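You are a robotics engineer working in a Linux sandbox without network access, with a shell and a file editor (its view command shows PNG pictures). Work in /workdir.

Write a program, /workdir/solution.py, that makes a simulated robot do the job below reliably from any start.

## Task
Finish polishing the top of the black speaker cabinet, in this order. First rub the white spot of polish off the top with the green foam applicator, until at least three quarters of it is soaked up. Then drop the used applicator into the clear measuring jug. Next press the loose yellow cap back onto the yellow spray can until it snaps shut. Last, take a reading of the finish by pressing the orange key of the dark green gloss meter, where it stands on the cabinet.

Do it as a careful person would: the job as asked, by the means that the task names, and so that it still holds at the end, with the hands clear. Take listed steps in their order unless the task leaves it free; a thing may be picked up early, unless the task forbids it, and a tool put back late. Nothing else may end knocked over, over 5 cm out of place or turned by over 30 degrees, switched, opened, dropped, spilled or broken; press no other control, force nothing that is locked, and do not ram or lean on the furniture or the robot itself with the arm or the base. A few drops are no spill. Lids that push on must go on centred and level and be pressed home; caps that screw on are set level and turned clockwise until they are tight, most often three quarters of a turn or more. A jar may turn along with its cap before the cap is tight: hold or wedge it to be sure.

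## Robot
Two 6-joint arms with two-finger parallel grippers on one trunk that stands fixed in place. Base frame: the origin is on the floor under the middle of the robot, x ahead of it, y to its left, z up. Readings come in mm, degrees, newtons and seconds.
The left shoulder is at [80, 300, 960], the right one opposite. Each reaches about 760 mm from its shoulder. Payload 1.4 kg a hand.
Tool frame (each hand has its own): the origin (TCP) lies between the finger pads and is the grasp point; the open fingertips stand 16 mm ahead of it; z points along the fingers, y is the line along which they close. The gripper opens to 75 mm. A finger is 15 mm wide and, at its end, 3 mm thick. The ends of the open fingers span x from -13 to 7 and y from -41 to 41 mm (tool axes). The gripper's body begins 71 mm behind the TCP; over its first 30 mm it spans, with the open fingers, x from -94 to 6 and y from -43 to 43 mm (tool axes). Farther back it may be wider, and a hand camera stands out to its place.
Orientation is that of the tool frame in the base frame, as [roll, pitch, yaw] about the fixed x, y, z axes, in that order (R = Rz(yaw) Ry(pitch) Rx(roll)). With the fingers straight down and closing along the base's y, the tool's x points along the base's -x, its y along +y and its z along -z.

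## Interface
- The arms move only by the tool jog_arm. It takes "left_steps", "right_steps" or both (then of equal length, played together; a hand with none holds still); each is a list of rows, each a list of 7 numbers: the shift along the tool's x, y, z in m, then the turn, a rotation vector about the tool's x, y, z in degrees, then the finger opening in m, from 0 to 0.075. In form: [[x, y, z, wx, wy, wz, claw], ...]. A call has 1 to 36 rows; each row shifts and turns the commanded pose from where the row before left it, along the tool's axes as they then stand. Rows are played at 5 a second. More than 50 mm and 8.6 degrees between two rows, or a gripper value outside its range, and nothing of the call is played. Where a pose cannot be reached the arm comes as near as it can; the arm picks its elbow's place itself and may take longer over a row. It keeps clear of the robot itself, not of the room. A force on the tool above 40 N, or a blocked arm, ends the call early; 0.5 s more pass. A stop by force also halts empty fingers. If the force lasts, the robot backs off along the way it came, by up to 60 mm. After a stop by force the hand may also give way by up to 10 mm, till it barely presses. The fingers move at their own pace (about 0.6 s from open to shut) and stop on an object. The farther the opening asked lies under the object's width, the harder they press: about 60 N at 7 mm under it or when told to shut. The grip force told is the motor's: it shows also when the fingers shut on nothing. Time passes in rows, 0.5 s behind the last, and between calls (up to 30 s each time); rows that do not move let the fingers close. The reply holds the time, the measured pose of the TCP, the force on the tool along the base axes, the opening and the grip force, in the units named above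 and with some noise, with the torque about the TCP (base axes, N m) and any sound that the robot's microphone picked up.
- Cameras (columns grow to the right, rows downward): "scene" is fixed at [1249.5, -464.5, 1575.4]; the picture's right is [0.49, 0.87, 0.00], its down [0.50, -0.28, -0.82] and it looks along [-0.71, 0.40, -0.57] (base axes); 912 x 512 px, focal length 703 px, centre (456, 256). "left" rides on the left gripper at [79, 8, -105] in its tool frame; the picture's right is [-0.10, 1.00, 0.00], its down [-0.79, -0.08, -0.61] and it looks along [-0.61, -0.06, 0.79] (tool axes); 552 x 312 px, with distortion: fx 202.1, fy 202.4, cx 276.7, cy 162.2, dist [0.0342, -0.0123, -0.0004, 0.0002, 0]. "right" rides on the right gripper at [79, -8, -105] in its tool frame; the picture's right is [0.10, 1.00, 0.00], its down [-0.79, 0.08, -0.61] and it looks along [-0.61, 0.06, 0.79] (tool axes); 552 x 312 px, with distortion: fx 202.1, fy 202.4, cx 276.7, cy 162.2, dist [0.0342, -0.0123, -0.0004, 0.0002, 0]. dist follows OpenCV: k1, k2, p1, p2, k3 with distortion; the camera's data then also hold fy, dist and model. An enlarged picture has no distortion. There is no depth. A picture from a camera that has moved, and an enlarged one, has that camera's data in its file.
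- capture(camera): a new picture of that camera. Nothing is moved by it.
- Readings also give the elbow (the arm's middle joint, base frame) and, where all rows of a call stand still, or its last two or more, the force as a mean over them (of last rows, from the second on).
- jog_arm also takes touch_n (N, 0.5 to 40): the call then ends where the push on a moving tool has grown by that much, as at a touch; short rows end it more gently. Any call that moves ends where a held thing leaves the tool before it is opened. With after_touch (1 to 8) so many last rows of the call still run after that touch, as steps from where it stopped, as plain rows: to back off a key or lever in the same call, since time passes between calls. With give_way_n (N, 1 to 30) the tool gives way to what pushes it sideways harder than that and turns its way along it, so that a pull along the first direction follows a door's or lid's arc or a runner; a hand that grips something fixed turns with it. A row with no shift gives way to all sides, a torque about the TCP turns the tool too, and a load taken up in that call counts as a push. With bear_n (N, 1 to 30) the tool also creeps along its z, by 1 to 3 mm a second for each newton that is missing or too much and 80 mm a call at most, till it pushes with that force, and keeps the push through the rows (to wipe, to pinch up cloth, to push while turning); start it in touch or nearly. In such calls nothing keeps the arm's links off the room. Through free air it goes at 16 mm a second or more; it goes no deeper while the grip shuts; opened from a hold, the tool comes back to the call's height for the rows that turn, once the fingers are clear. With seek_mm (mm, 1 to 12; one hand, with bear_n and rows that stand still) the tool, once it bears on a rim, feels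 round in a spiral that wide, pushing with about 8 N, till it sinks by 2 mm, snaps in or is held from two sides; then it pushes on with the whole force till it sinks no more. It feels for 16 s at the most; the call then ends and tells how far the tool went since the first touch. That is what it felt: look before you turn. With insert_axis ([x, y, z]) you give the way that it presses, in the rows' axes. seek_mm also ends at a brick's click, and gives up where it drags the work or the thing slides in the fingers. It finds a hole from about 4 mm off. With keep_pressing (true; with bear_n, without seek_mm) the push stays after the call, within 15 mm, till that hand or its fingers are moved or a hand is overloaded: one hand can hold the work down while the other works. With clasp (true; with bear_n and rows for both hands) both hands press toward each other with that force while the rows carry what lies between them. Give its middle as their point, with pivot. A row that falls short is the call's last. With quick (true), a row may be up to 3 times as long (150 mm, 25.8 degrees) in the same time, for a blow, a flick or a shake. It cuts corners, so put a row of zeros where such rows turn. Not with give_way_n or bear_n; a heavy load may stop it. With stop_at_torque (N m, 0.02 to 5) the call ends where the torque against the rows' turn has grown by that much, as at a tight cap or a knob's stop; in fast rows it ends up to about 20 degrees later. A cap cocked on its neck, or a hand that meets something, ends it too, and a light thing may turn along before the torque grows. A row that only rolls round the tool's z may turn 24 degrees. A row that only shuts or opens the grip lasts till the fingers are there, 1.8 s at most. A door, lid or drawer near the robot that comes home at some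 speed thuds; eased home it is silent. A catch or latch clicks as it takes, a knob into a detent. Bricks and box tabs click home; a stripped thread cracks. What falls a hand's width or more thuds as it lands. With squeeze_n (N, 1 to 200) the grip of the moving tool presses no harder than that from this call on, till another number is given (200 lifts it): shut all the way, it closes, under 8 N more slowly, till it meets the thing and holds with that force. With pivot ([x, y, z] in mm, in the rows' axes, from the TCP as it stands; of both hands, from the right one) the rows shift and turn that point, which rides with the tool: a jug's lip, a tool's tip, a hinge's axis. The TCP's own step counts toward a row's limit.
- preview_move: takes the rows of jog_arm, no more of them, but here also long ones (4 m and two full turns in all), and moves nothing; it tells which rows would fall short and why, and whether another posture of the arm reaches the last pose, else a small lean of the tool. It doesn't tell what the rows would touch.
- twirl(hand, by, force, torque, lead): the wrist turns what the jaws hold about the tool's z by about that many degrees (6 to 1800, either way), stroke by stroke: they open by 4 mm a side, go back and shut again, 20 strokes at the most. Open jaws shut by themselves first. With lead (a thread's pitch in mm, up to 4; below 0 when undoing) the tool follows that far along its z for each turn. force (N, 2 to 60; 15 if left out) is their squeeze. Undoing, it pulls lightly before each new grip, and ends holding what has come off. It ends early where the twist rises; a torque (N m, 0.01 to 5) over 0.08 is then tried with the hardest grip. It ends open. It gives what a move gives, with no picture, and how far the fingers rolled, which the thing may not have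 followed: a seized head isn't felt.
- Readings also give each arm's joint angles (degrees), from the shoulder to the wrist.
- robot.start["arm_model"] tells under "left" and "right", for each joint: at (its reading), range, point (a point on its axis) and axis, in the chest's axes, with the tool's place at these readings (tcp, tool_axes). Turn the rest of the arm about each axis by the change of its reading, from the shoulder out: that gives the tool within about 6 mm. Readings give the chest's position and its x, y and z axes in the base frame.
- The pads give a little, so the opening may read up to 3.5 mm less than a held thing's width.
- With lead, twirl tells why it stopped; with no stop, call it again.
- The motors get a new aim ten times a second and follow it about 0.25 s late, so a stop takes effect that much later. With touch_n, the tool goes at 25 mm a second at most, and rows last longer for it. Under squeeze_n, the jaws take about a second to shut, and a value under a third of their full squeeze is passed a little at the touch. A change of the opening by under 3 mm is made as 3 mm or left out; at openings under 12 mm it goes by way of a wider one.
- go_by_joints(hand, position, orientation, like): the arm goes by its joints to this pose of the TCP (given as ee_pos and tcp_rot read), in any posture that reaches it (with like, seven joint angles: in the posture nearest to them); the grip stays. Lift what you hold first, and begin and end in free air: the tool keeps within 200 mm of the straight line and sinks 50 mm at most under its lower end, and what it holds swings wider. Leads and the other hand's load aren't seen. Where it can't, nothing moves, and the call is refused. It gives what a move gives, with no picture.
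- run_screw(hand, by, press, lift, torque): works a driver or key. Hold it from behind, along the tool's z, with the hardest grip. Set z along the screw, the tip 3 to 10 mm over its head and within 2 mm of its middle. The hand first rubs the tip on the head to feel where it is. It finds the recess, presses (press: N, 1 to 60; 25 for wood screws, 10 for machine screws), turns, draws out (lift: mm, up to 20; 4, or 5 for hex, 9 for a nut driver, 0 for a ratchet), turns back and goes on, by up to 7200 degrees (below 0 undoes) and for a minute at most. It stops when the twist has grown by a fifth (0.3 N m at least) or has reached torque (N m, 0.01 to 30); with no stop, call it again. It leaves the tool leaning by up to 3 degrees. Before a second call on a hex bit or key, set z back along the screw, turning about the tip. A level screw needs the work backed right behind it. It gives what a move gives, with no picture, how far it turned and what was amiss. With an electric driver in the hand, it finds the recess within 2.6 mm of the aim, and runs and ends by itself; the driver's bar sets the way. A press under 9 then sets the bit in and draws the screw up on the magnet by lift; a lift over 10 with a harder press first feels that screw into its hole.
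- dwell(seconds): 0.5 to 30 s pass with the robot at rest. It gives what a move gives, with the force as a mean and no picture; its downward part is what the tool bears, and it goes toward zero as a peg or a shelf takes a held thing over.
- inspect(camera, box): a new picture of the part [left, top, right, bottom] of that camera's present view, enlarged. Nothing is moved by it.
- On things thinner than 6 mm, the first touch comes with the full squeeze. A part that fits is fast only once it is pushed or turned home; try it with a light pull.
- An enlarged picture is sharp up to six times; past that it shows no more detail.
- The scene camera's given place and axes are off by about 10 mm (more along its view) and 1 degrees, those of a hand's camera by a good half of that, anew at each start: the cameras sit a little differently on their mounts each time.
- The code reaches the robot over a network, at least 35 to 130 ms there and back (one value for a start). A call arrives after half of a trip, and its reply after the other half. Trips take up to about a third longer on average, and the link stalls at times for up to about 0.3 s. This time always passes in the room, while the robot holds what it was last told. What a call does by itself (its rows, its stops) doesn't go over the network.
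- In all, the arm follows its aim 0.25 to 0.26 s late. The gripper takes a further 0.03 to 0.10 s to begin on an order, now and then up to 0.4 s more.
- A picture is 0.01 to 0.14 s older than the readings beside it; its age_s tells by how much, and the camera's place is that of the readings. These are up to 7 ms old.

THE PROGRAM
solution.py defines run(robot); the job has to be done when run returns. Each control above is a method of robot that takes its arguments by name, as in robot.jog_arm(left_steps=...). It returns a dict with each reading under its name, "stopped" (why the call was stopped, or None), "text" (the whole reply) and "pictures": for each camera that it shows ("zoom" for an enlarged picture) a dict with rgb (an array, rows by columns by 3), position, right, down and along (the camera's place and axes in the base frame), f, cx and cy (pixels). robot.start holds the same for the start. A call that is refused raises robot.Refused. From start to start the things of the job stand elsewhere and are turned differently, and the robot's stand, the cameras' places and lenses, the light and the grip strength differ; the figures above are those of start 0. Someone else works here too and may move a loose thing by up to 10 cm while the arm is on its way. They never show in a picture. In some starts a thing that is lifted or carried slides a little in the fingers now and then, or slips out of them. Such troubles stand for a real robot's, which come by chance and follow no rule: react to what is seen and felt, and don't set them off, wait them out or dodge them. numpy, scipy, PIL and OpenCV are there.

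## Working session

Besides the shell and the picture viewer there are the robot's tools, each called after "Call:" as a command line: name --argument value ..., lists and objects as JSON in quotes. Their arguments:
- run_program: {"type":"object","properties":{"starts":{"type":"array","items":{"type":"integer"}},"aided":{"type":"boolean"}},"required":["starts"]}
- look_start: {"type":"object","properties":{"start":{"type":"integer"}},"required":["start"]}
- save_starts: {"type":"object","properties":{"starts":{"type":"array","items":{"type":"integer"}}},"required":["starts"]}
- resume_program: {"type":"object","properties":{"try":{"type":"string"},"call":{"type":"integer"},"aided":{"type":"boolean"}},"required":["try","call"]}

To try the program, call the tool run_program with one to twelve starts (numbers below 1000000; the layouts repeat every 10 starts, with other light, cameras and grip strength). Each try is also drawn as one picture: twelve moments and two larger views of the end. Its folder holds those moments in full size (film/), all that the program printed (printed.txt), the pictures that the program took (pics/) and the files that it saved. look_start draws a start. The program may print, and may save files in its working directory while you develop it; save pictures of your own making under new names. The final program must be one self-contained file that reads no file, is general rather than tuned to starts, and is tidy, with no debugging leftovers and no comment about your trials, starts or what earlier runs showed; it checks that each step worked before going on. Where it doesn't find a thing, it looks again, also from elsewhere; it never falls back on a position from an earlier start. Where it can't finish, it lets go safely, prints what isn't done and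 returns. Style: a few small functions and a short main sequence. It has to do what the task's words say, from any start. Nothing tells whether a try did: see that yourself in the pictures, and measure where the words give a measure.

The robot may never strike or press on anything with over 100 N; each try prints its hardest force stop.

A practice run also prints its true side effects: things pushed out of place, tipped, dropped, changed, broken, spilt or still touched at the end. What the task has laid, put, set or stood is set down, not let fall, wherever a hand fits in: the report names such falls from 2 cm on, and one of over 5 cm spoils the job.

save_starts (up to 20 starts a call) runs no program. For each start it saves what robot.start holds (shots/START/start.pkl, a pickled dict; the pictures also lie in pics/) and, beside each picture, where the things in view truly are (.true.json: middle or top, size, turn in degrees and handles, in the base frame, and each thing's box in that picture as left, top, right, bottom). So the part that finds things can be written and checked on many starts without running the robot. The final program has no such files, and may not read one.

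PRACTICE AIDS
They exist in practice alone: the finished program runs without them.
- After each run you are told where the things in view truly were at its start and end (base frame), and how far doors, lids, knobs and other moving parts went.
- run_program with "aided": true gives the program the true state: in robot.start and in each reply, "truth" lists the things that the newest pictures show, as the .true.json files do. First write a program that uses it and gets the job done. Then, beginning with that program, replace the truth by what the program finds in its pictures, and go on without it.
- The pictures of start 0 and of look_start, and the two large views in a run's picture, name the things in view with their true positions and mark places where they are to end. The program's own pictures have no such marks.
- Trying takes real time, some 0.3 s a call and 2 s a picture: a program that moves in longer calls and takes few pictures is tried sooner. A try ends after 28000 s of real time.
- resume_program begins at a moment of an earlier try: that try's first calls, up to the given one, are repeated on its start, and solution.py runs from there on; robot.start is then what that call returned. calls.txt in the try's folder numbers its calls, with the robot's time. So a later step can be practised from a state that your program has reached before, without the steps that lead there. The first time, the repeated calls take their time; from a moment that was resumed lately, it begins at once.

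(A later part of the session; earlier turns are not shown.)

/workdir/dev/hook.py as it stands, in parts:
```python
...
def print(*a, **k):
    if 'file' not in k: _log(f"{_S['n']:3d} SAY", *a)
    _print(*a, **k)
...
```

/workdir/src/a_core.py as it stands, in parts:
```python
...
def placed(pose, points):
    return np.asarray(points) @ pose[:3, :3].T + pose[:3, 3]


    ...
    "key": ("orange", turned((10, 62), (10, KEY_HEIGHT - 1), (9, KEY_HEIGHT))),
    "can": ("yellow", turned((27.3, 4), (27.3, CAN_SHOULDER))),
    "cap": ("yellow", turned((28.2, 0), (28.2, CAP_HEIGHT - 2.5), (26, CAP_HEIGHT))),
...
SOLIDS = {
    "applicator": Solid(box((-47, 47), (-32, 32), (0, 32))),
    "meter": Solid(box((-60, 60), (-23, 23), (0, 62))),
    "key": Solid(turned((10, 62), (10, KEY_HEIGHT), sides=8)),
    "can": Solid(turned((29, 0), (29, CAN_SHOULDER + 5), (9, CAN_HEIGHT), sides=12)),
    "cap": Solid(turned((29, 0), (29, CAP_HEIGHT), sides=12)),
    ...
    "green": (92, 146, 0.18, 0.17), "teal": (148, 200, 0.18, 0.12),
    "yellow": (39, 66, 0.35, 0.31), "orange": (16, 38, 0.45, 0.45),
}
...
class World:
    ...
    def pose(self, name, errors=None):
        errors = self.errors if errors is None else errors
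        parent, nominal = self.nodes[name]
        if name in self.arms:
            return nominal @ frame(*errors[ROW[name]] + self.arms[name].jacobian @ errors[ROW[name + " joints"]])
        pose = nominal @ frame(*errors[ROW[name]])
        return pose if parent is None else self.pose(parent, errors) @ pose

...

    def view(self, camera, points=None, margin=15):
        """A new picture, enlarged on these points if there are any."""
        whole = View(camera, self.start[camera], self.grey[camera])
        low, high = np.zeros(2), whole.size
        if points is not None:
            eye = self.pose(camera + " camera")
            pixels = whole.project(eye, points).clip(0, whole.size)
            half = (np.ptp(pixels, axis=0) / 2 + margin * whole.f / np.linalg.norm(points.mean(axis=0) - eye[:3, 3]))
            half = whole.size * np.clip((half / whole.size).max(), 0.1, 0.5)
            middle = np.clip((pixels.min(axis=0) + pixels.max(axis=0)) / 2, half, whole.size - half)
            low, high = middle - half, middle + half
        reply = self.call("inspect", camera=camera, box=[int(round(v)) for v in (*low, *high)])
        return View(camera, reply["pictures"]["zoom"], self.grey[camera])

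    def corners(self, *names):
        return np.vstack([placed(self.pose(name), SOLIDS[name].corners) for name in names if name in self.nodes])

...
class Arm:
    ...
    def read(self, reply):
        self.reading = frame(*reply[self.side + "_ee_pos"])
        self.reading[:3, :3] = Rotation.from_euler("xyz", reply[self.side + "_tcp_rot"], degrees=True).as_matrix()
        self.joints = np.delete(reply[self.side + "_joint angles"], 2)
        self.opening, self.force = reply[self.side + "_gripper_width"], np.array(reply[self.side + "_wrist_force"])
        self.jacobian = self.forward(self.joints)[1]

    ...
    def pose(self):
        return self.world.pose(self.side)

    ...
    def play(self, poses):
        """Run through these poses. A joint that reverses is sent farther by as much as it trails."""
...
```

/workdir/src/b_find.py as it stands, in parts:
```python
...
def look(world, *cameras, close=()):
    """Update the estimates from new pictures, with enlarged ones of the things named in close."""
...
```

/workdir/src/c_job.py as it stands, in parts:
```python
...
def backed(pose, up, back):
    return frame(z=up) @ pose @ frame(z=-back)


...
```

```bash
cd /workdir && cat src/c_job.py; cat build.sh; ls dev; cat dev/hook.py
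```

```text
# ---------------------------------------------------------------- looking round and picking up

def bearing(arm, place):
    """The heading from the arm's shoulder to a place."""
    x, y = place[:2] - arm.pivots[0, :2]
    return np.degrees(np.arctan2(y, x))


def nearer(world, place):
    return min(world.arms.values(), key=lambda arm: np.linalg.norm(arm.pivots[0, :2] - place[:2]))


def attitude(pose):
    """The heading and the tilt of a tool pose."""
    return np.degrees(np.arctan2(-pose[0, 1], pose[1, 1])), np.degrees(np.arctan2(-pose[2, 0], -pose[2, 2]))


def backed(pose, up, back):
    return frame(z=up) @ pose @ frame(z=-back)


def choose(arm, ways, what, wanted, **options):
    """The first of these ways that has the wanted room, else the one with the most."""
    best, most = None, 0
    for way in ways:
        room = arm.room(way, enough=most, **options)
        if room > most:
            best, most = way, room
        if most >= wanted:
            break
    if best is None:
        raise Failed(f"the {arm.side} arm has no room to {what}")
    return best


def stand_back(world, arm, place, turn=0):
    """Bring a hand to where it is clear of everything and its camera overlooks this place."""
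    heading = bearing(arm, place) + turn
    foot = frame(*place[:2], world.top, wz=heading)
    poses = [[pointing(placed(foot, (-back, 0, up)), heading, tilt)]
             for up, back, tilt in product((250, 290), (170, 120, 70, 220), (25, 35))]
    arm.travel(choose(arm, poses, "stand back", 28)[0])


def survey(world):
    """Find the things and the spot, and tune the estimates of the cameras and arms on them."""
    locate(world, [world.view("scene")])
    look(world, *world.arms)
    for turn in (0, 20, -20):
        for arm, names in zip(world.arms.values(), (("applicator", "jug"), ("can", "cap"))):
            corners = world.corners(*names) if set(names) & set(world.nodes) else arm.pivots[:1] + [480, 0, 0]
            stand_back(world, arm, corners.mean(axis=0), turn)
            tips = placed(arm.pose, np.vstack([OUTLINES[tip][1] for tip in FINGERTIPS]))
            world.fit([world.view(arm.side, tips)], FINGERTIPS)
        seen, views = look(world, *world.arms)
        spot = locate_spot(world, views) if seen == set(SOLIDS) else None
        if spot is not None:
            return spot
    raise Failed("not everything could be found")


def find(world, arm, name):
    """See a thing afresh; if it doesn't show from here, look from elsewhere."""
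    for turn in (None, 0, 25, -25):
        if turn is not None:
            stand_back(world, arm, world.corners(name if name in world.nodes else "meter").mean(axis=0), turn)
        if name in look(world, arm.side, close=[name])[0]:
            return
    raise Failed(f"the {name} is not to be seen")


def close_in(world, arm, name, way):
    """Go along a way that ends at a thing, looking before each leg. Returns the end, corrected by what was seen."""
    relative = [np.linalg.solve(world.pose(name), pose) for pose in way]
    arm.travel(way[0])
    for leg, planned in zip(relative[1:], way[1:]):
        before = arm.pose
        find(world, arm, name)
        goal = world.pose(name) @ leg
        if max(np.linalg.norm(between(planned, goal)), np.linalg.norm(between(before, arm.pose))) > 15:
            raise Failed(f"the {name} is not where it was")
        arm.settle(goal, 1.3 if leg is relative[-1] else 4)
    return goal


def holds(world, arm):
    """Whether the load is still between the fingers; if it has slipped out, it has to be found again."""
    if arm.load and arm.opening < 20:
        del world.nodes[arm.load]
    return bool(arm.load)


def take(world, arm, name, grasps, squeeze, wanted):
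    """Pick a thing up, unless it is in the hand already, and see how it sits there."""
    if not holds(world, arm):
        arm.set_grip(OPEN)
        if name not in world.nodes:
            find(world, arm, name)
        ways = ([backed(grasp, 35, 55), backed(grasp, 12, 25), grasp] for grasp in grasps(world, arm))
        grasp = close_in(world, arm, name, choose(arm, ways, f"take the {name}", wanted, touching=(name, "top")))
        arm.set_grip(0, squeeze_n=squeeze)
        arm.taken_from = world.pose(name)
        world.put(name, arm.taken_from, arm.side, IN_HAND)
        arm.play(line(grasp, backed(grasp, 35, 0), 10, 5))
    if not holds(world, arm) or name not in look(world, arm.side, close=[name])[0]:
        raise Failed(f"the {name} is not held well")


# ---------------------------------------------------------------- the four steps

def applicator_grasps(world, arm):
    """Grasps across the applicator's width, leaning aside more and more in case something stands close."""
    pose = world.pose("applicator")
    lengthwise = np.degrees(np.arctan2(pose[1, 0], pose[0, 0]))
    heading = lengthwise - 180 * round((lengthwise - bearing(arm, pose[:3, 3])) / 180)
    return [frame(*pose[:3, 3], wz=heading) @ frame(shift, 0, 21 + abs(lean) / 2, wx=lean) @ pointing((0, 0, 0), 0, tilt)
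            for lean, shift, tilt in product((0, 4, -4, 8, -8, 13, -13), (0, -12, 12), (45, 35, 25))]


def wipe_spot(world, spot):
    arm = nearer(world, (spot.mean(axis=0) + world.place("jug")[:2]) / 2)
    take(world, arm, "applicator", applicator_grasps, squeeze=9, wanted=7)
    heading, tilt = attitude(arm.pose)
    offset = np.linalg.solve(frame(*arm.pose[:3, 3], wz=heading), world.pose("applicator"))[:3, 3]
    oval = np.array([(24 * np.sin(a), 12 * np.cos(a), 0) for a in np.linspace(0, 2 * np.pi, 13)])
    ways = ([frame(*spot.mean(axis=0), world.top, wz=heading + turn) @ pointing(size * point - offset, 0, tilt) for point in oval]
            for size, turn in product((1, 0.6), (0, 15, -15, 30, -30, 50, -50)))
    way = choose(arm, ways, "rub the spot", 8, touching=("top",))
    arm.travel(backed(way[0], 35, 0))
    arm.settle(way[0], 4)
    with arm.pressing((2, 3.5, 4.5), lambda: arm.pose[2, 3] < world.top + 20):
        sunk = frame(z=arm.pose[2, 3] - way[0][2, 3])
        arm.play([sunk @ pose for pose in way[1:]] * 6)
    arm.play([backed(way[0], 50, 0), backed(way[0], 70, 35)])
    look(world, arm.side)
    if polish_left(world, spot) > 0.1:
        raise Failed("too much polish is left")


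def drop_poses(world, arm):
    """Tool poses that hold the applicator end down, close over the jug's mouth, the best first."""
    jug, held = world.place("jug"), np.linalg.solve(arm.pose, world.pose("applicator"))
    hand = np.vstack([placed(pose, solid.corners) for solid, pose in hand_parts(OPEN)])
    ranked = []
    for turn, tilt, roll in product(range(-80, 81, 20), range(30, 101, 10), range(-180, 180, 20)):
        pose = pointing((0, 0, 0), bearing(arm, jug) + turn, tilt, roll)
        slant, middle = np.degrees(np.arccos(abs((pose @ held)[2, 0]))), placed(pose @ held, (0, 0, 16))
        up = JUG_HEIGHT + 10 - placed(pose, hand)[:, 2].min()
        if slant < 48:
            cost = up + middle[2] + 1.5 * slant + np.linalg.norm(between(arm.pose, pose)[3:]) / 4
            ranked.append((cost, frame(*jug + [*-middle[:2], up]) @ pose))
    return [pose for _, pose in sorted(ranked, key=lambda entry: entry[0])]


def drop_applicator(world):
    arm = next((arm for arm in world.arms.values() if arm.load), nearer(world, world.place("jug")))
    take(world, arm, "applicator", applicator_grasps, squeeze=9, wanted=7)
    ways = ([backed(pose, 60, 0), pose] for pose in drop_poses(world, arm))
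    above, pose = choose(arm, ways, "reach over the jug", 8, opening=OPEN, loaded=False)
    arm.travel(above)
    if not {"applicator", "jug"} <= look(world, arm.side, close=["applicator", "jug"])[0]:
        raise Failed("the applicator and the jug are not both to be seen")
    middle = placed(pose @ np.linalg.solve(arm.pose, world.pose("applicator")), (0, 0, 16))
    miss = world.place("jug")[:2] - middle[:2]
    if np.linalg.norm(miss) > 25:
        raise Failed("the jug is not where it was")
    arm.settle(frame(*miss) @ pose, 3)
    arm.set_grip(OPEN)
    world.put("applicator", world.pose("jug") @ frame(-16, 0, 52, wy=90), "jug", NUDGED)
    arm.play([above])
    stand_back(world, arm, world.place("jug"))
    if green_in_jug(world, look(world, arm.side, close=["jug"])[1]) < 500:
        del world.nodes["applicator"]
        raise Failed("the applicator is not in the jug")


def cap_grasps(world, arm):
    place = world.place("cap") + [0, 0, 32]
    return [pointing(place, bearing(arm, place) + turn, tilt)
            for turn, tilt in product((0, 12, -12, 24, -24, 36, -36, 50, -50, 65, -65), (36, 44, 28))]


def over_can(world, arm, height, heading):
    """The tool pose that holds the cap level, with its rim at this height on the can's axis."""
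    grip = np.linalg.solve(world.pose("cap"), arm.pose)
    return frame(*world.place("can") + [0, 0, height], wz=heading - attitude(grip)[0]) @ grip


def cap_can(world):
    arm = nearer(world, world.place("can"))
    take(world, arm, "cap", cap_grasps, squeeze=18, wanted=16)
    ways = ([over_can(world, arm, height, bearing(arm, world.place("can")) + turn) for height in (CAN_HEIGHT + 25, CAP_SEAT)]
            for turn in (0, 15, -15, 30, -30))
    above = choose(arm, ways, "reach over the can", 16, touching=("can",))[0]
    heading = attitude(above)[0]
    arm.travel(above)
    world.heard = ""
    for height in (CAN_HEIGHT + 6, CAN_HEIGHT - 12, CAP_SEAT + 2):
        if not {"cap", "can"} <= look(world, arm.side, close=["cap", "can"])[0]:
            raise Failed("the cap and the can are not both to be seen")
        goal = over_can(world, arm, height, heading)
        if np.linalg.norm((goal - arm.pose)[:2, 3]) > (25 if height > CAN_HEIGHT else 10):
            raise Failed("the cap is not over the can")
        arm.settle(goal)
    arm.set_grip(0, squeeze_n=45)
    with arm.pressing(range(2, 33, 2), lambda: "snap" in world.heard):
        pass
    if "snap" not in world.heard:
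        raise Failed("the cap did not snap shut")
    arm.set_grip(OPEN)
    world.put("cap", frame(*world.place("can") + [0, 0, CAP_SEAT]), "top", NUDGED)
    world.put("can", world.pose("can"), "cap", NUDGED)
    arm.play([backed(arm.pose, 55, 30)])
    if "cap" not in look(world, arm.side, close=["cap"])[0]:
        print("CAP NOT SEEN")


def take_reading(world):
    arm = nearer(world, world.place("key"))
    key = world.place("key") + [0, 0, KEY_HEIGHT]
    pokes = (pointing(key, bearing(arm, key) + turn, tilt) @ frame(-7, 0, -16)
             for turn, tilt in product((0, 15, -15, 30, -30, 45, -45, 60, -60), (36, 44, 28)))
    ways = ([backed(poke, 50, 10), backed(poke, 15, 0), backed(poke, 1, 0)] for poke in pokes)
    way = choose(arm, ways, "reach the key", 16, touching=("key", "meter"), opening=0)
    arm.set_grip(0, squeeze_n=20)
    world.heard = ""
    close_in(world, arm, "key", way)
    with arm.pressing(np.arange(1.5, 11, 1.5), lambda: "click" in world.heard):
        world.note(world.call("dwell", seconds=0.5))
    arm.play([way[0]])
    if "click" not in world.heard:
        raise Failed("the key did not click")
    stand_back(world, arm, key)


# ---------------------------------------------------------------- the job

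def persist(step, world, *arguments):
    """Do a step, beginning it again from what the pictures then show when something goes wrong."""
    for tries_left in range(6, -1, -1):
        try:
            return step(world, *arguments)
        except Failed as failure:
            print("setback:", failure)
            if not tries_left:
                raise
            for arm in world.arms.values():
                holds(world, arm)
                if arm.pose[2, 3] < world.top + CAN_HEIGHT + 40:
                    arm.play([backed(arm.pose, 45, 0)])


def let_go(world, arm):
    """Set any load down where it was taken from, and bring the hand clear."""
    if holds(world, arm):
        name = arm.load
        home = arm.taken_from @ np.linalg.solve(world.pose(name), arm.pose)
        arm.travel(backed(home, 35, 0))
        arm.settle(home)
        arm.set_grip(OPEN)
        world.put(name, arm.taken_from, "top", NUDGED)
        arm.play([backed(home, 50, 30)])
    stand_back(world, arm, arm.pivots[0] + [480, 0, 0])


def run(robot):
    world = World(robot)
    left_to_do = ["wipe off the polish", "drop the applicator into the jug", "cap the can", "take the reading"]
    try:
        spot = persist(survey, world)
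        for step in (lambda world: wipe_spot(world, spot), drop_applicator, cap_can, take_reading):
            persist(step, world)
            left_to_do.pop(0)
        print("All four steps are done.")
    except Failed as failure:
        print(f"Stopped, as {failure}. Not done: {'; '.join(left_to_do)}.")
        for arm in world.arms.values():
            with suppress(Failed):
                let_go(world, arm)
#!/bin/sh
cd /workdir
if [ "$1" = final ]; then cat src/*.py > solution.py; else cat src/*.py dev/hook.py $1 > solution.py; fi
python3 -c "import ast;ast.parse(open('/workdir/solution.py').read())"
__pycache__
a.jpg
a.png
b.jpg
b.png
col.py
dims.pkl
dims.py
fing.py
fit.py
grip.py
hand.pkl
hand.py
hook.py
joff.py
jug.py
kin.py
lib.py
log.sh
m0.png
m12.png
m16.png
m4.png
m8.png
mot.py
p_fric.py
show.sh
t_can.py
t_fric.py
t_grip.py
t_hand.py
t_jug.py
t_jugview.py
t_k.py
t_plan.py
t_scene.py
tips.pkl
tips.py


# ================= development hook (not part of the final program)
import pickle as _pk, time as _time, traceback as _tb
np.set_printoptions(precision=1, suppress=True, linewidth=220)
_NM = dict(applicator='foam', meter='gloss', key='key', can='can', cap='lid', jug='jug')
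_S = dict(n=0, truth={}, fit=0, world=None, t0=_time.time())
def _log(*a):
    with open('log.txt', 'a') as f: print(*a, file=f)
def _truth(r):
    for t in r.get('truth') or []:
        for k, v in _NM.items():
            if v in t['name']: _S['truth'][k] = t
class _Robot:
    def __init__(s, r): s._r = r; s.start = r.start; s.Refused = r.Refused; _truth(r.start)
    def __getattr__(s, name):
        def call(**k):
            r = getattr(s._r, name)(**k); _S['n'] += 1; _truth(r)
            if k.get('camera') == 'scene' and _S['n'] < 12: _S['box'] = k['box']
            if name not in ('inspect', 'capture'):
                side = 'left' if 'left_steps' in k else 'right'
                rows = k.get(side + '_steps') or []
                o = {a: b for a, b in k.items() if 'steps' not in a}
                snd = [l for l in r['text'].split('\n') if any(w in l.lower() for w in ('sound', 'heard', 'click', 'thud', 'microphone'))]
                import inspect as _i
                who = '<'.join(f.function for f in _i.stack()[2:7] if f.function not in ('play', 'send', 'call', 'persist', 'run', '__enter__', '__exit__', '<module>', '_run'))
                _log(f"{_S['n']:3d} t={r['clock']:.0f} {name[:3]} {side[0]} n={len(rows)} {who} {o or ''} pos={np.array(r[side+'_ee_pos'])} F={np.array(r[side+'_wrist_force'])} w={r[side+'_gripper_width']} g={r[side+'_finger_force']}", ('STOP ' + str(r['stopped'])) if r['stopped'] else '', snd or '')
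                with open('texts.txt', 'a') as f: print(_S['n'], r['text'], file=f)
            return r
        return call
def _overlay(world, views):
    ims = []
    for v in views:
        im = np.clip(v.rgb * world.grey[v.camera], 0, 255).astype(np.uint8); k = 640 / im.shape[1]
        im = cv2.resize(im, (640, 360), interpolation=cv2.INTER_AREA); eye = world.pose(v.camera + ' camera')
        for n in THINGS:
            if n in world.nodes:
                p, _, _ = world.marks(v, n, world.pose(n))
                for u in v.project(eye, placed(world.pose(n), p)): cv2.circle(im, tuple(int(c) for c in (u * k - .5) * 8), 6, (255, 0, 255), -1, cv2.LINE_AA, 3)
        if 'jug' in world.nodes:
            for u in v.project(eye, placed(world.pose('jug'), turned((59, 145)))): cv2.circle(im, tuple(int(c) for c in u.clip(-999, 9999) * k * 8), 6, (0, 0, 255), -1, cv2.LINE_AA, 3)
        ims.append(im)
    if len(ims) % 2: ims.append(ims[0] * 0)
    return np.vstack([np.hstack(ims[i:i + 2]) for i in range(0, len(ims), 2)])[..., ::-1]
_locate0 = locate
def locate(world, views):
    nodes = dict(world.nodes); seen = _locate0(world, views); out = []
    for n in THINGS + ('jug',):
        if n in world.nodes:
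            s = n[:3] + ('*' if nodes.get(n) is not world.nodes[n] else '')
            s += ' %.2f' % agreement(world, views, n) if n != 'jug' else ' %d' % (n in seen)
            if n in _S['truth']:
                c = placed(world.pose(n), [0, 0, dict(applicator=16, meter=31, key=66, can=97.3, cap=26, jug=73)[n]]) + [0, 15 * (n == 'jug'), 0]
                s += ' %s' % np.round(c - _S['truth'][n]['centre'], 0).astype(int).tolist()
            out.append(s.replace(', ', ','))
    _log(f"{_S['n']:3d} LOOK", ' | '.join(out), 'top %.1f' % world.top)
    cv2.imwrite(f"look_{_S['n']:03d}.jpg", _overlay(world, views))
    _save(world)
    return seen
def _save(world):
    _pk.dump(dict(errors=world.errors, covariance=world.covariance, nodes=world.nodes, grey=world.grey, truth=_S['truth'], grips={s: a.grip for s, a in world.arms.items()}, extra=_S.get('extra')), open(f"state_{_S['n']:03d}.pkl", 'wb'))
def _logged(f):
    def g(*a):
        r = f(*a); _log(f"{_S['n']:3d} CHECK", f.__name__, round(float(r), 2)); return r
    return g
green_in_jug, polish_left = _logged(green_in_jug), _logged(polish_left)
_print = print
def print(*a, **k):
    if 'file' not in k: _log(f"{_S['n']:3d} SAY", *a)
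    _print(*a, **k)
_run0 = run
def run(robot):
    try:
        _run0(_Robot(robot))
        cv2.imwrite('end.jpg', robot.inspect(camera='scene', box=_S['box'])['pictures']['zoom']['rgb'][..., ::-1])
    except Exception: _log(_tb.format_exc()); print(_tb.format_exc()[-300:])
    _log('real time', round(_time.time() - _S['t0']))
```

```bash
cd /workdir && sed -n 318,358p src/a_core.py; cat dev/t_scene.py dev/lib.py dev/log.sh dev/show.sh; nproc; ls runs
```

```text
            eye = self.pose(camera + " camera")
            pixels = whole.project(eye, points).clip(0, whole.size)
            half = (np.ptp(pixels, axis=0) / 2 + margin * whole.f / np.linalg.norm(points.mean(axis=0) - eye[:3, 3]))
            half = whole.size * np.clip((half / whole.size).max(), 0.1, 0.5)
            middle = np.clip((pixels.min(axis=0) + pixels.max(axis=0)) / 2, half, whole.size - half)
            low, high = middle - half, middle + half
        reply = self.call("inspect", camera=camera, box=[int(round(v)) for v in (*low, *high)])
        return View(camera, reply["pictures"]["zoom"], self.grey[camera])

    def corners(self, *names):
        return np.vstack([placed(self.pose(name), SOLIDS[name].corners) for name in names if name in self.nodes])

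    def hidden(self, camera, points, but=()):
        """Which points a hand or another thing hides from the camera."""
        eye = self.place(camera + " camera")
        hidden = np.zeros(len(points), bool)
        for side, arm in self.arms.items():
            for solid, pose in hand_parts(arm.opening):
                hidden |= solid.hides(self.pose(side) @ pose, eye, points, 1.5 if side == camera else 4)
        for name, solid in SOLIDS.items():
            if name in self.nodes and name not in but and name not in ("jug", "key"):
                hidden |= solid.hides(self.pose(name), eye, points, -1.5)
        return hidden

    def marks(self, view, name, pose):
        """The points of a thing's outline that the view should show, their normals, and their share of all."""
        eye, corners = self.pose(view.camera + " camera"), OUTLINES[name][1]
        if ((placed(pose, corners) - eye[:3, 3]) @ eye[:3, 2]).min() < 15:
            return corners[:0], corners[:0, :2], 0
        points, normals = outline(name, corners, view.project(eye, placed(pose, corners)),
                                  np.linalg.solve(pose, eye)[:3, 3])
        shown = view.holds(view.project(eye, placed(pose, points)))
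        if name in THINGS:
            shown &= ~self.hidden(view.camera, placed(pose, points), but=(name,))
        return points[shown], normals[shown], shown.mean()

    def fit(self, views, names):
        """Update the estimate from the outlines of these things, closing in on them step by step."""
        prior, stiffness = self.errors.ravel().copy(), np.linalg.inv(self.covariance)
        for narrowing in (1, 0.4, 0.25, 0.15, 0.07, 0):
            found = [self.compare(view, name, narrowing) for view in views for name in names]
from lib import *
for i in range(20):
    r=R(); r.start=pickle.load(open(f'shots/{i}/start.pkl','rb')); T=json.load(open(f'shots/{i}/pics/000_scene.true.json'))['things']
    w=World(r); v=View('scene',r.start['pictures']['scene'],w.grey['scene']); t0=time.time()
    seen=locate(w,[v]); e={n:w.place(n)[:2]-[t for t in T if NM[n] in t['name']][0]['centre'][:2]+[0,15*(n=='jug')] for n in seen}; m=np.median(list(e.values()),0)
    print(i,set(SOLIDS)-seen or '','worst',round(max(np.linalg.norm(x-m) for x in e.values())),[round(agreement(w,[v],n),2).item() for n in THINGS if n in seen],round(time.time()-t0,1))
import sys,pickle,json,time,glob
src=''.join(open(f).read() for f in sorted(glob.glob('/workdir/src/*.py')))
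exec(compile(src,'solution','exec'))
np.set_printoptions(precision=1,suppress=True,linewidth=200)
NM=dict(applicator='foam',meter='gloss',key='key',can='can',cap='lid',jug='jug')
class R: pass
def load(run,n=None):
    d=glob.glob(f'/workdir/runs/{run:03d}_start*')[0] if isinstance(run,int) else '/workdir/runs/'+run
    st=int(d.split('start')[-1]); f=sorted(glob.glob(d+'/state_*.pkl'))[-1] if n is None else f'{d}/state_{n:03d}.pkl'
    s=pickle.load(open(f,'rb')); r=R(); r.start=pickle.load(open(f'/workdir/shots/{st%10}/start.pkl','rb')); w=World(r)
    w.errors,w.covariance,w.nodes,w.grey=s['errors'],s['covariance'],s['nodes'],s['grey']
    for side,a in w.arms.items():
        a.reading=w.nodes[side][1]; a.joints=a.solve(a.reading,a.joints)[0]; a.jacobian=a.forward(a.joints)[1]
    return w,s
#!/bin/sh
# log.sh RUN [from] [to]
awk -v a=${2:-0} -v b=${3:-9999} '($1+0>=a && $1+0<=b) || $1+0==0' /workdir/runs/$1*/log.txt | sed 's/ jog / /; s/\[ */[/g; s/  */ /g; s/pos=//; s/ | /|/g; s/ t=[0-9]*//' | cut -c1-${W:-150}
#!/bin/sh
# show.sh RUNDIR k... : stacks the k-th last look pictures (lower half only if h) into dev/a.jpg
python3 - "$@" <<'P'
import sys,glob,cv2,numpy as np
d=glob.glob('/workdir/runs/'+sys.argv[1]+'*')[0]; f=sorted(glob.glob(d+'/look_*.jpg')); ims=[]
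for k in sys.argv[2:]:
    h=k[-1] if k[-1] in 'tb' else ''; n=int(k.rstrip('tb'))
    im=cv2.imread(f[n] if n<0 else f'{d}/look_{n:03d}.jpg')
    ims.append(im[:360] if h=='t' else im[-360:] if h=='b' else im)
cv2.imwrite('/workdir/dev/a.jpg',np.vstack(ims))
P
2
002_start0
003_start0
003_start1
003_start2
003_start4
004_start2
005_start21
005_start22
005_start23
005_start24
005_start25
005_start26
005_start27
005_start28
005_start29
005_start30
006_start0
007_start0
008_start0
008_start1
009_start1
010_start1
011_start0
012_start0
013_start1
```

View /workdir/start0/pics/000_scene.png

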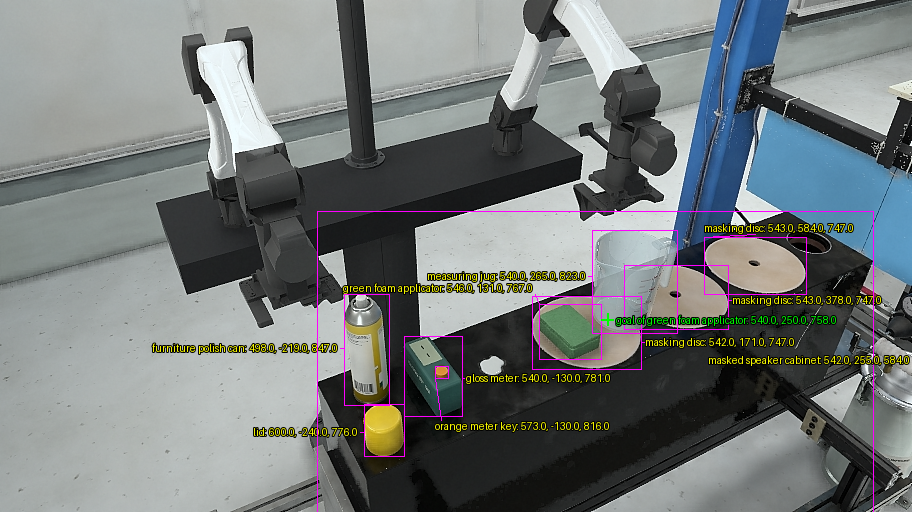

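```bash
cd /workdir/dev && cat t_can.py; python3 t_scene.py
```

```text
from lib import *
ims=[]
for i in (4,5,6,13,14,16):
    r=R(); r.start=pickle.load(open(f'shots/{i}/start.pkl','rb')); T=json.load(open(f'shots/{i}/pics/000_scene.true.json'))['things']
    w=World(r); p=r.start['pictures']['scene']; v=View('scene',p,w.grey['scene']); locate(w,[v])
    t=[t for t in T if 'can' in t['name']][0]; m=[t for t in T if 'gloss' in t['name']][0]; s,pose=w.search(v,'can')
    tr=frame(*np.array(t['centre'])-m['centre']+w.place('meter')-[0,0,66]); print(i,round(s,2),pose[:3,3]-tr[:3,3])
    b=t['box']; c=np.array([(b[0]+b[2])//2,(b[1]+b[3])//2]); h=75
    im=cv2.resize(cv2.getRectSubPix(p['rgb'],(2*h,2*h),tuple(c.astype(float))),(450,450),interpolation=cv2.INTER_CUBIC)
    pts,_,_=w.marks(v,'can',tr)
    for u in v.project(w.pose('scene camera'),placed(tr,pts)): cv2.circle(im,tuple(((u-c+h-1)*3).astype(int).tolist()),1,(255,0,255),-1)
    ims.append(im)
cv2.imwrite('dev/a.png',np.vstack([np.hstack(ims[:3]),np.hstack(ims[3:])])[...,::-1])Traceback (most recent call last):
  File "/workdir/dev/t_scene.py", line 3, in <module>
    r=R(); r.start=pickle.load(open(f'shots/{i}/start.pkl','rb')); T=json.load(open(f'shots/{i}/pics/000_scene.true.json'))['things']
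                               ~~~~^^^^^^^^^^^^^^^^^^^^^^^^^^^^^
FileNotFoundError: [Errno 2] No such file or directory: 'shots/0/start.pkl'
```

```bash
cd /workdir && python3 dev/t_scene.py; python3 dev/t_can.py
```

```text
0  worst 7 [1.0, 0.94, 1.0, 0.79, 1.0] 1.9
1  worst 4 [1.0, 1.0, 1.0, 0.77, 1.0] 1.6
2  worst 4 [1.0, 0.94, 1.0, 0.68, 1.0] 1.4
3  worst 4 [1.0, 0.98, 1.0, 0.79, 1.0] 1.3
4 {'can'} worst 5 [0.9, 0.8, 1.0, 0.88] 1.9
5 {'can'} worst 2 [0.95, 0.86, 1.0, 0.9] 1.1
6 {'can'} worst 9 [0.68, 0.78, 1.0, 1.0] 1.1
7  worst 2 [1.0, 0.98, 1.0, 0.83, 1.0] 1.2
8  worst 14 [1.0, 0.72, 1.0, 0.71, 1.0] 1.5
9  worst 4 [1.0, 0.82, 1.0, 0.73, 0.95] 1.4
10  worst 7 [1.0, 0.89, 1.0, 0.97, 1.0] 1.7
11  worst 3 [1.0, 0.99, 1.0, 0.8, 1.0] 1.3
12  worst 3 [1.0, 1.0, 1.0, 0.89, 1.0] 1.6
13  worst 5 [1.0, 1.0, 1.0, 0.56, 1.0] 1.8
14  worst 4 [1.0, 1.0, 1.0, 0.64, 1.0] 1.4
15  worst 12 [1.0, 0.94, 1.0, 0.74, 1.0] 1.2
16  worst 4 [1.0, 0.74, 1.0, 0.65, 1.0] 1.2
17  worst 2 [1.0, 1.0, 1.0, 0.82, 1.0] 1.6
18  worst 7 [1.0, 1.0, 1.0, 0.9, 1.0] 1.7
19  worst 6 [1.0, 0.99, 1.0, 0.74, 1.0] 1.2
4 0.5 [-2.2 -3.8  0. ]
5 0.47 [-0.3 -1.8  0. ]
6 0.59 [-6.8 -3.  -0. ]
13 0.59 [-2.7 -0.8  0. ]
14 0.64 [ 0.2 -2.8  0. ]
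16 0.63 [1.4 3.2 0. ]
```

View /workdir/dev/a.png

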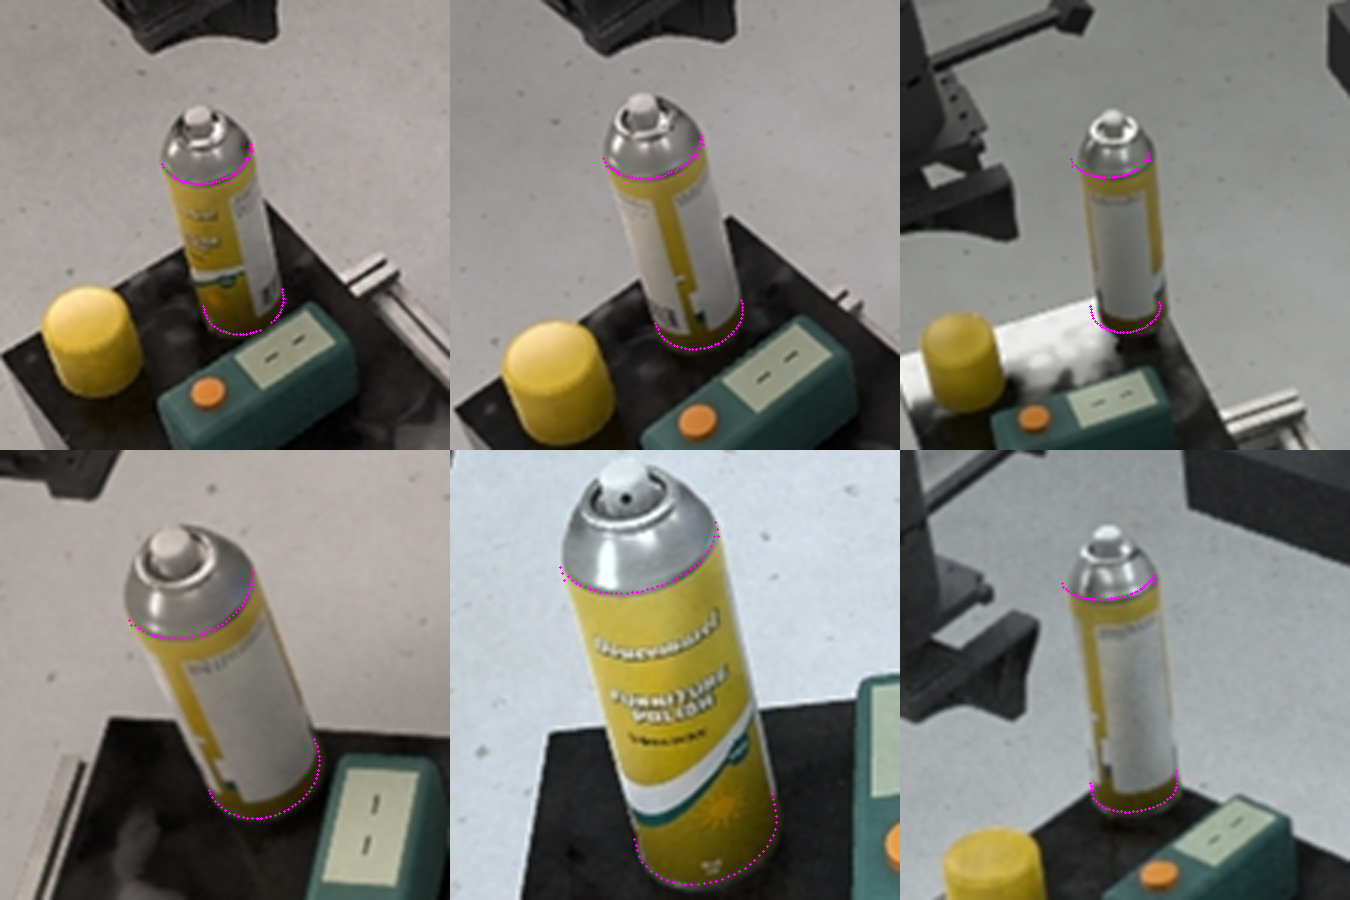

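```bash
cd /workdir && python3 - <<'P'
import re
p='src/a_core.py'; s=open(p).read()
s=s.replace('''"can": ("yellow", turned''','''"can": ("label", turned''')
s=s.replace('''    "yellow": (39, 66, 0.35, 0.31), "orange": (16, 38, 0.45, 0.45),''','''    "yellow": (39, 66, 0.35, 0.31), "label": (39, 70, 0.35, 0.2), "orange": (16, 38, 0.45, 0.45),''')
open(p,'w').write(s)
P
python3 dev/t_scene.py
```

```text
0  worst 8 [1.0, 0.94, 1.0, 0.82, 1.0] 1.3
1  worst 3 [1.0, 1.0, 1.0, 0.8, 1.0] 1.6
2  worst 4 [1.0, 0.94, 1.0, 0.85, 1.0] 2.1
3  worst 4 [1.0, 0.98, 1.0, 0.79, 1.0] 1.7
4  worst 5 [0.9, 0.8, 1.0, 0.81, 0.89] 1.2
5  worst 2 [0.95, 0.86, 1.0, 0.79, 0.91] 1.3
6  worst 12 [0.68, 0.78, 1.0, 0.73, 1.0] 1.0
7  worst 2 [1.0, 0.98, 1.0, 0.83, 1.0] 1.0
8  worst 16 [1.0, 0.72, 1.0, 0.86, 1.0] 1.3
9  worst 3 [1.0, 0.82, 1.0, 0.8, 0.94] 1.3
10  worst 7 [1.0, 0.89, 1.0, 0.97, 1.0] 1.7
11  worst 3 [1.0, 0.99, 1.0, 0.81, 1.0] 1.9
12  worst 4 [1.0, 1.0, 1.0, 0.94, 1.0] 1.8
13  worst 6 [1.0, 1.0, 1.0, 0.84, 1.0] 1.3
14  worst 4 [1.0, 1.0, 1.0, 0.85, 1.0] 1.2
15  worst 11 [1.0, 0.94, 1.0, 0.85, 1.0] 1.2
16  worst 4 [1.0, 0.74, 1.0, 0.79, 1.0] 1.2
17  worst 2 [1.0, 1.0, 1.0, 0.89, 1.0] 1.2
18  worst 7 [1.0, 1.0, 1.0, 0.9, 1.0] 1.3
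19  worst 7 [1.0, 0.99, 1.0, 0.86, 1.0] 1.8
```

```bash
cd /workdir && python3 - <<'P'
p='src/a_core.py'; s=open(p).read()
print(s[s.index('    def view(self'):s.index('    def corners(')])
s=s.replace('def view(self, camera, points=None, margin=15):','def view(self, camera, points=(), margin=15):')
s=s.replace('if points is not None:','if len(points):')
s=s.replace('''        return np.vstack([placed(self.pose(name), SOLIDS[name].corners) for name in names if name in self.nodes])''',
'''        known = [placed(self.pose(name), SOLIDS[name].corners) for name in names if name in self.nodes]
        return np.vstack(known + [np.zeros((0, 3))])''')
open(p,'w').write(s)
p='src/c_job.py'; s=open(p).read()
s=s.replace('''    look(world, *world.arms)
    for turn in (0, 20, -20):
''','''    look(world, *world.arms)
    for arm in world.arms.values():
        arm.play([backed(arm.pose, max(0, world.top + 240 - arm.pose[2, 3]), 0)])
    for turn in (0, 20, -20):
''')
s=s.replace('''    if "cap" not in look(world, arm.side, close=["cap"])[0]:
        print("CAP NOT SEEN")
''','')
open(p,'w').write(s)
P
grep -n "len(points):" src/a_core.py; ./build.sh
```

```text
    def view(self, camera, points=None, margin=15):
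        """A new picture, enlarged on these points if there are any."""
        whole = View(camera, self.start[camera], self.grey[camera])
        low, high = np.zeros(2), whole.size
        if points is not None:
            eye = self.pose(camera + " camera")
            pixels = whole.project(eye, points).clip(0, whole.size)
            half = (np.ptp(pixels, axis=0) / 2 + margin * whole.f / np.linalg.norm(points.mean(axis=0) - eye[:3, 3]))
            half = whole.size * np.clip((half / whole.size).max(), 0.1, 0.5)
            middle = np.clip((pixels.min(axis=0) + pixels.max(axis=0)) / 2, half, whole.size - half)
            low, high = middle - half, middle + half
        reply = self.call("inspect", camera=camera, box=[int(round(v)) for v in (*low, *high)])
        return View(camera, reply["pictures"]["zoom"], self.grey[camera])


317:        if len(points):
```

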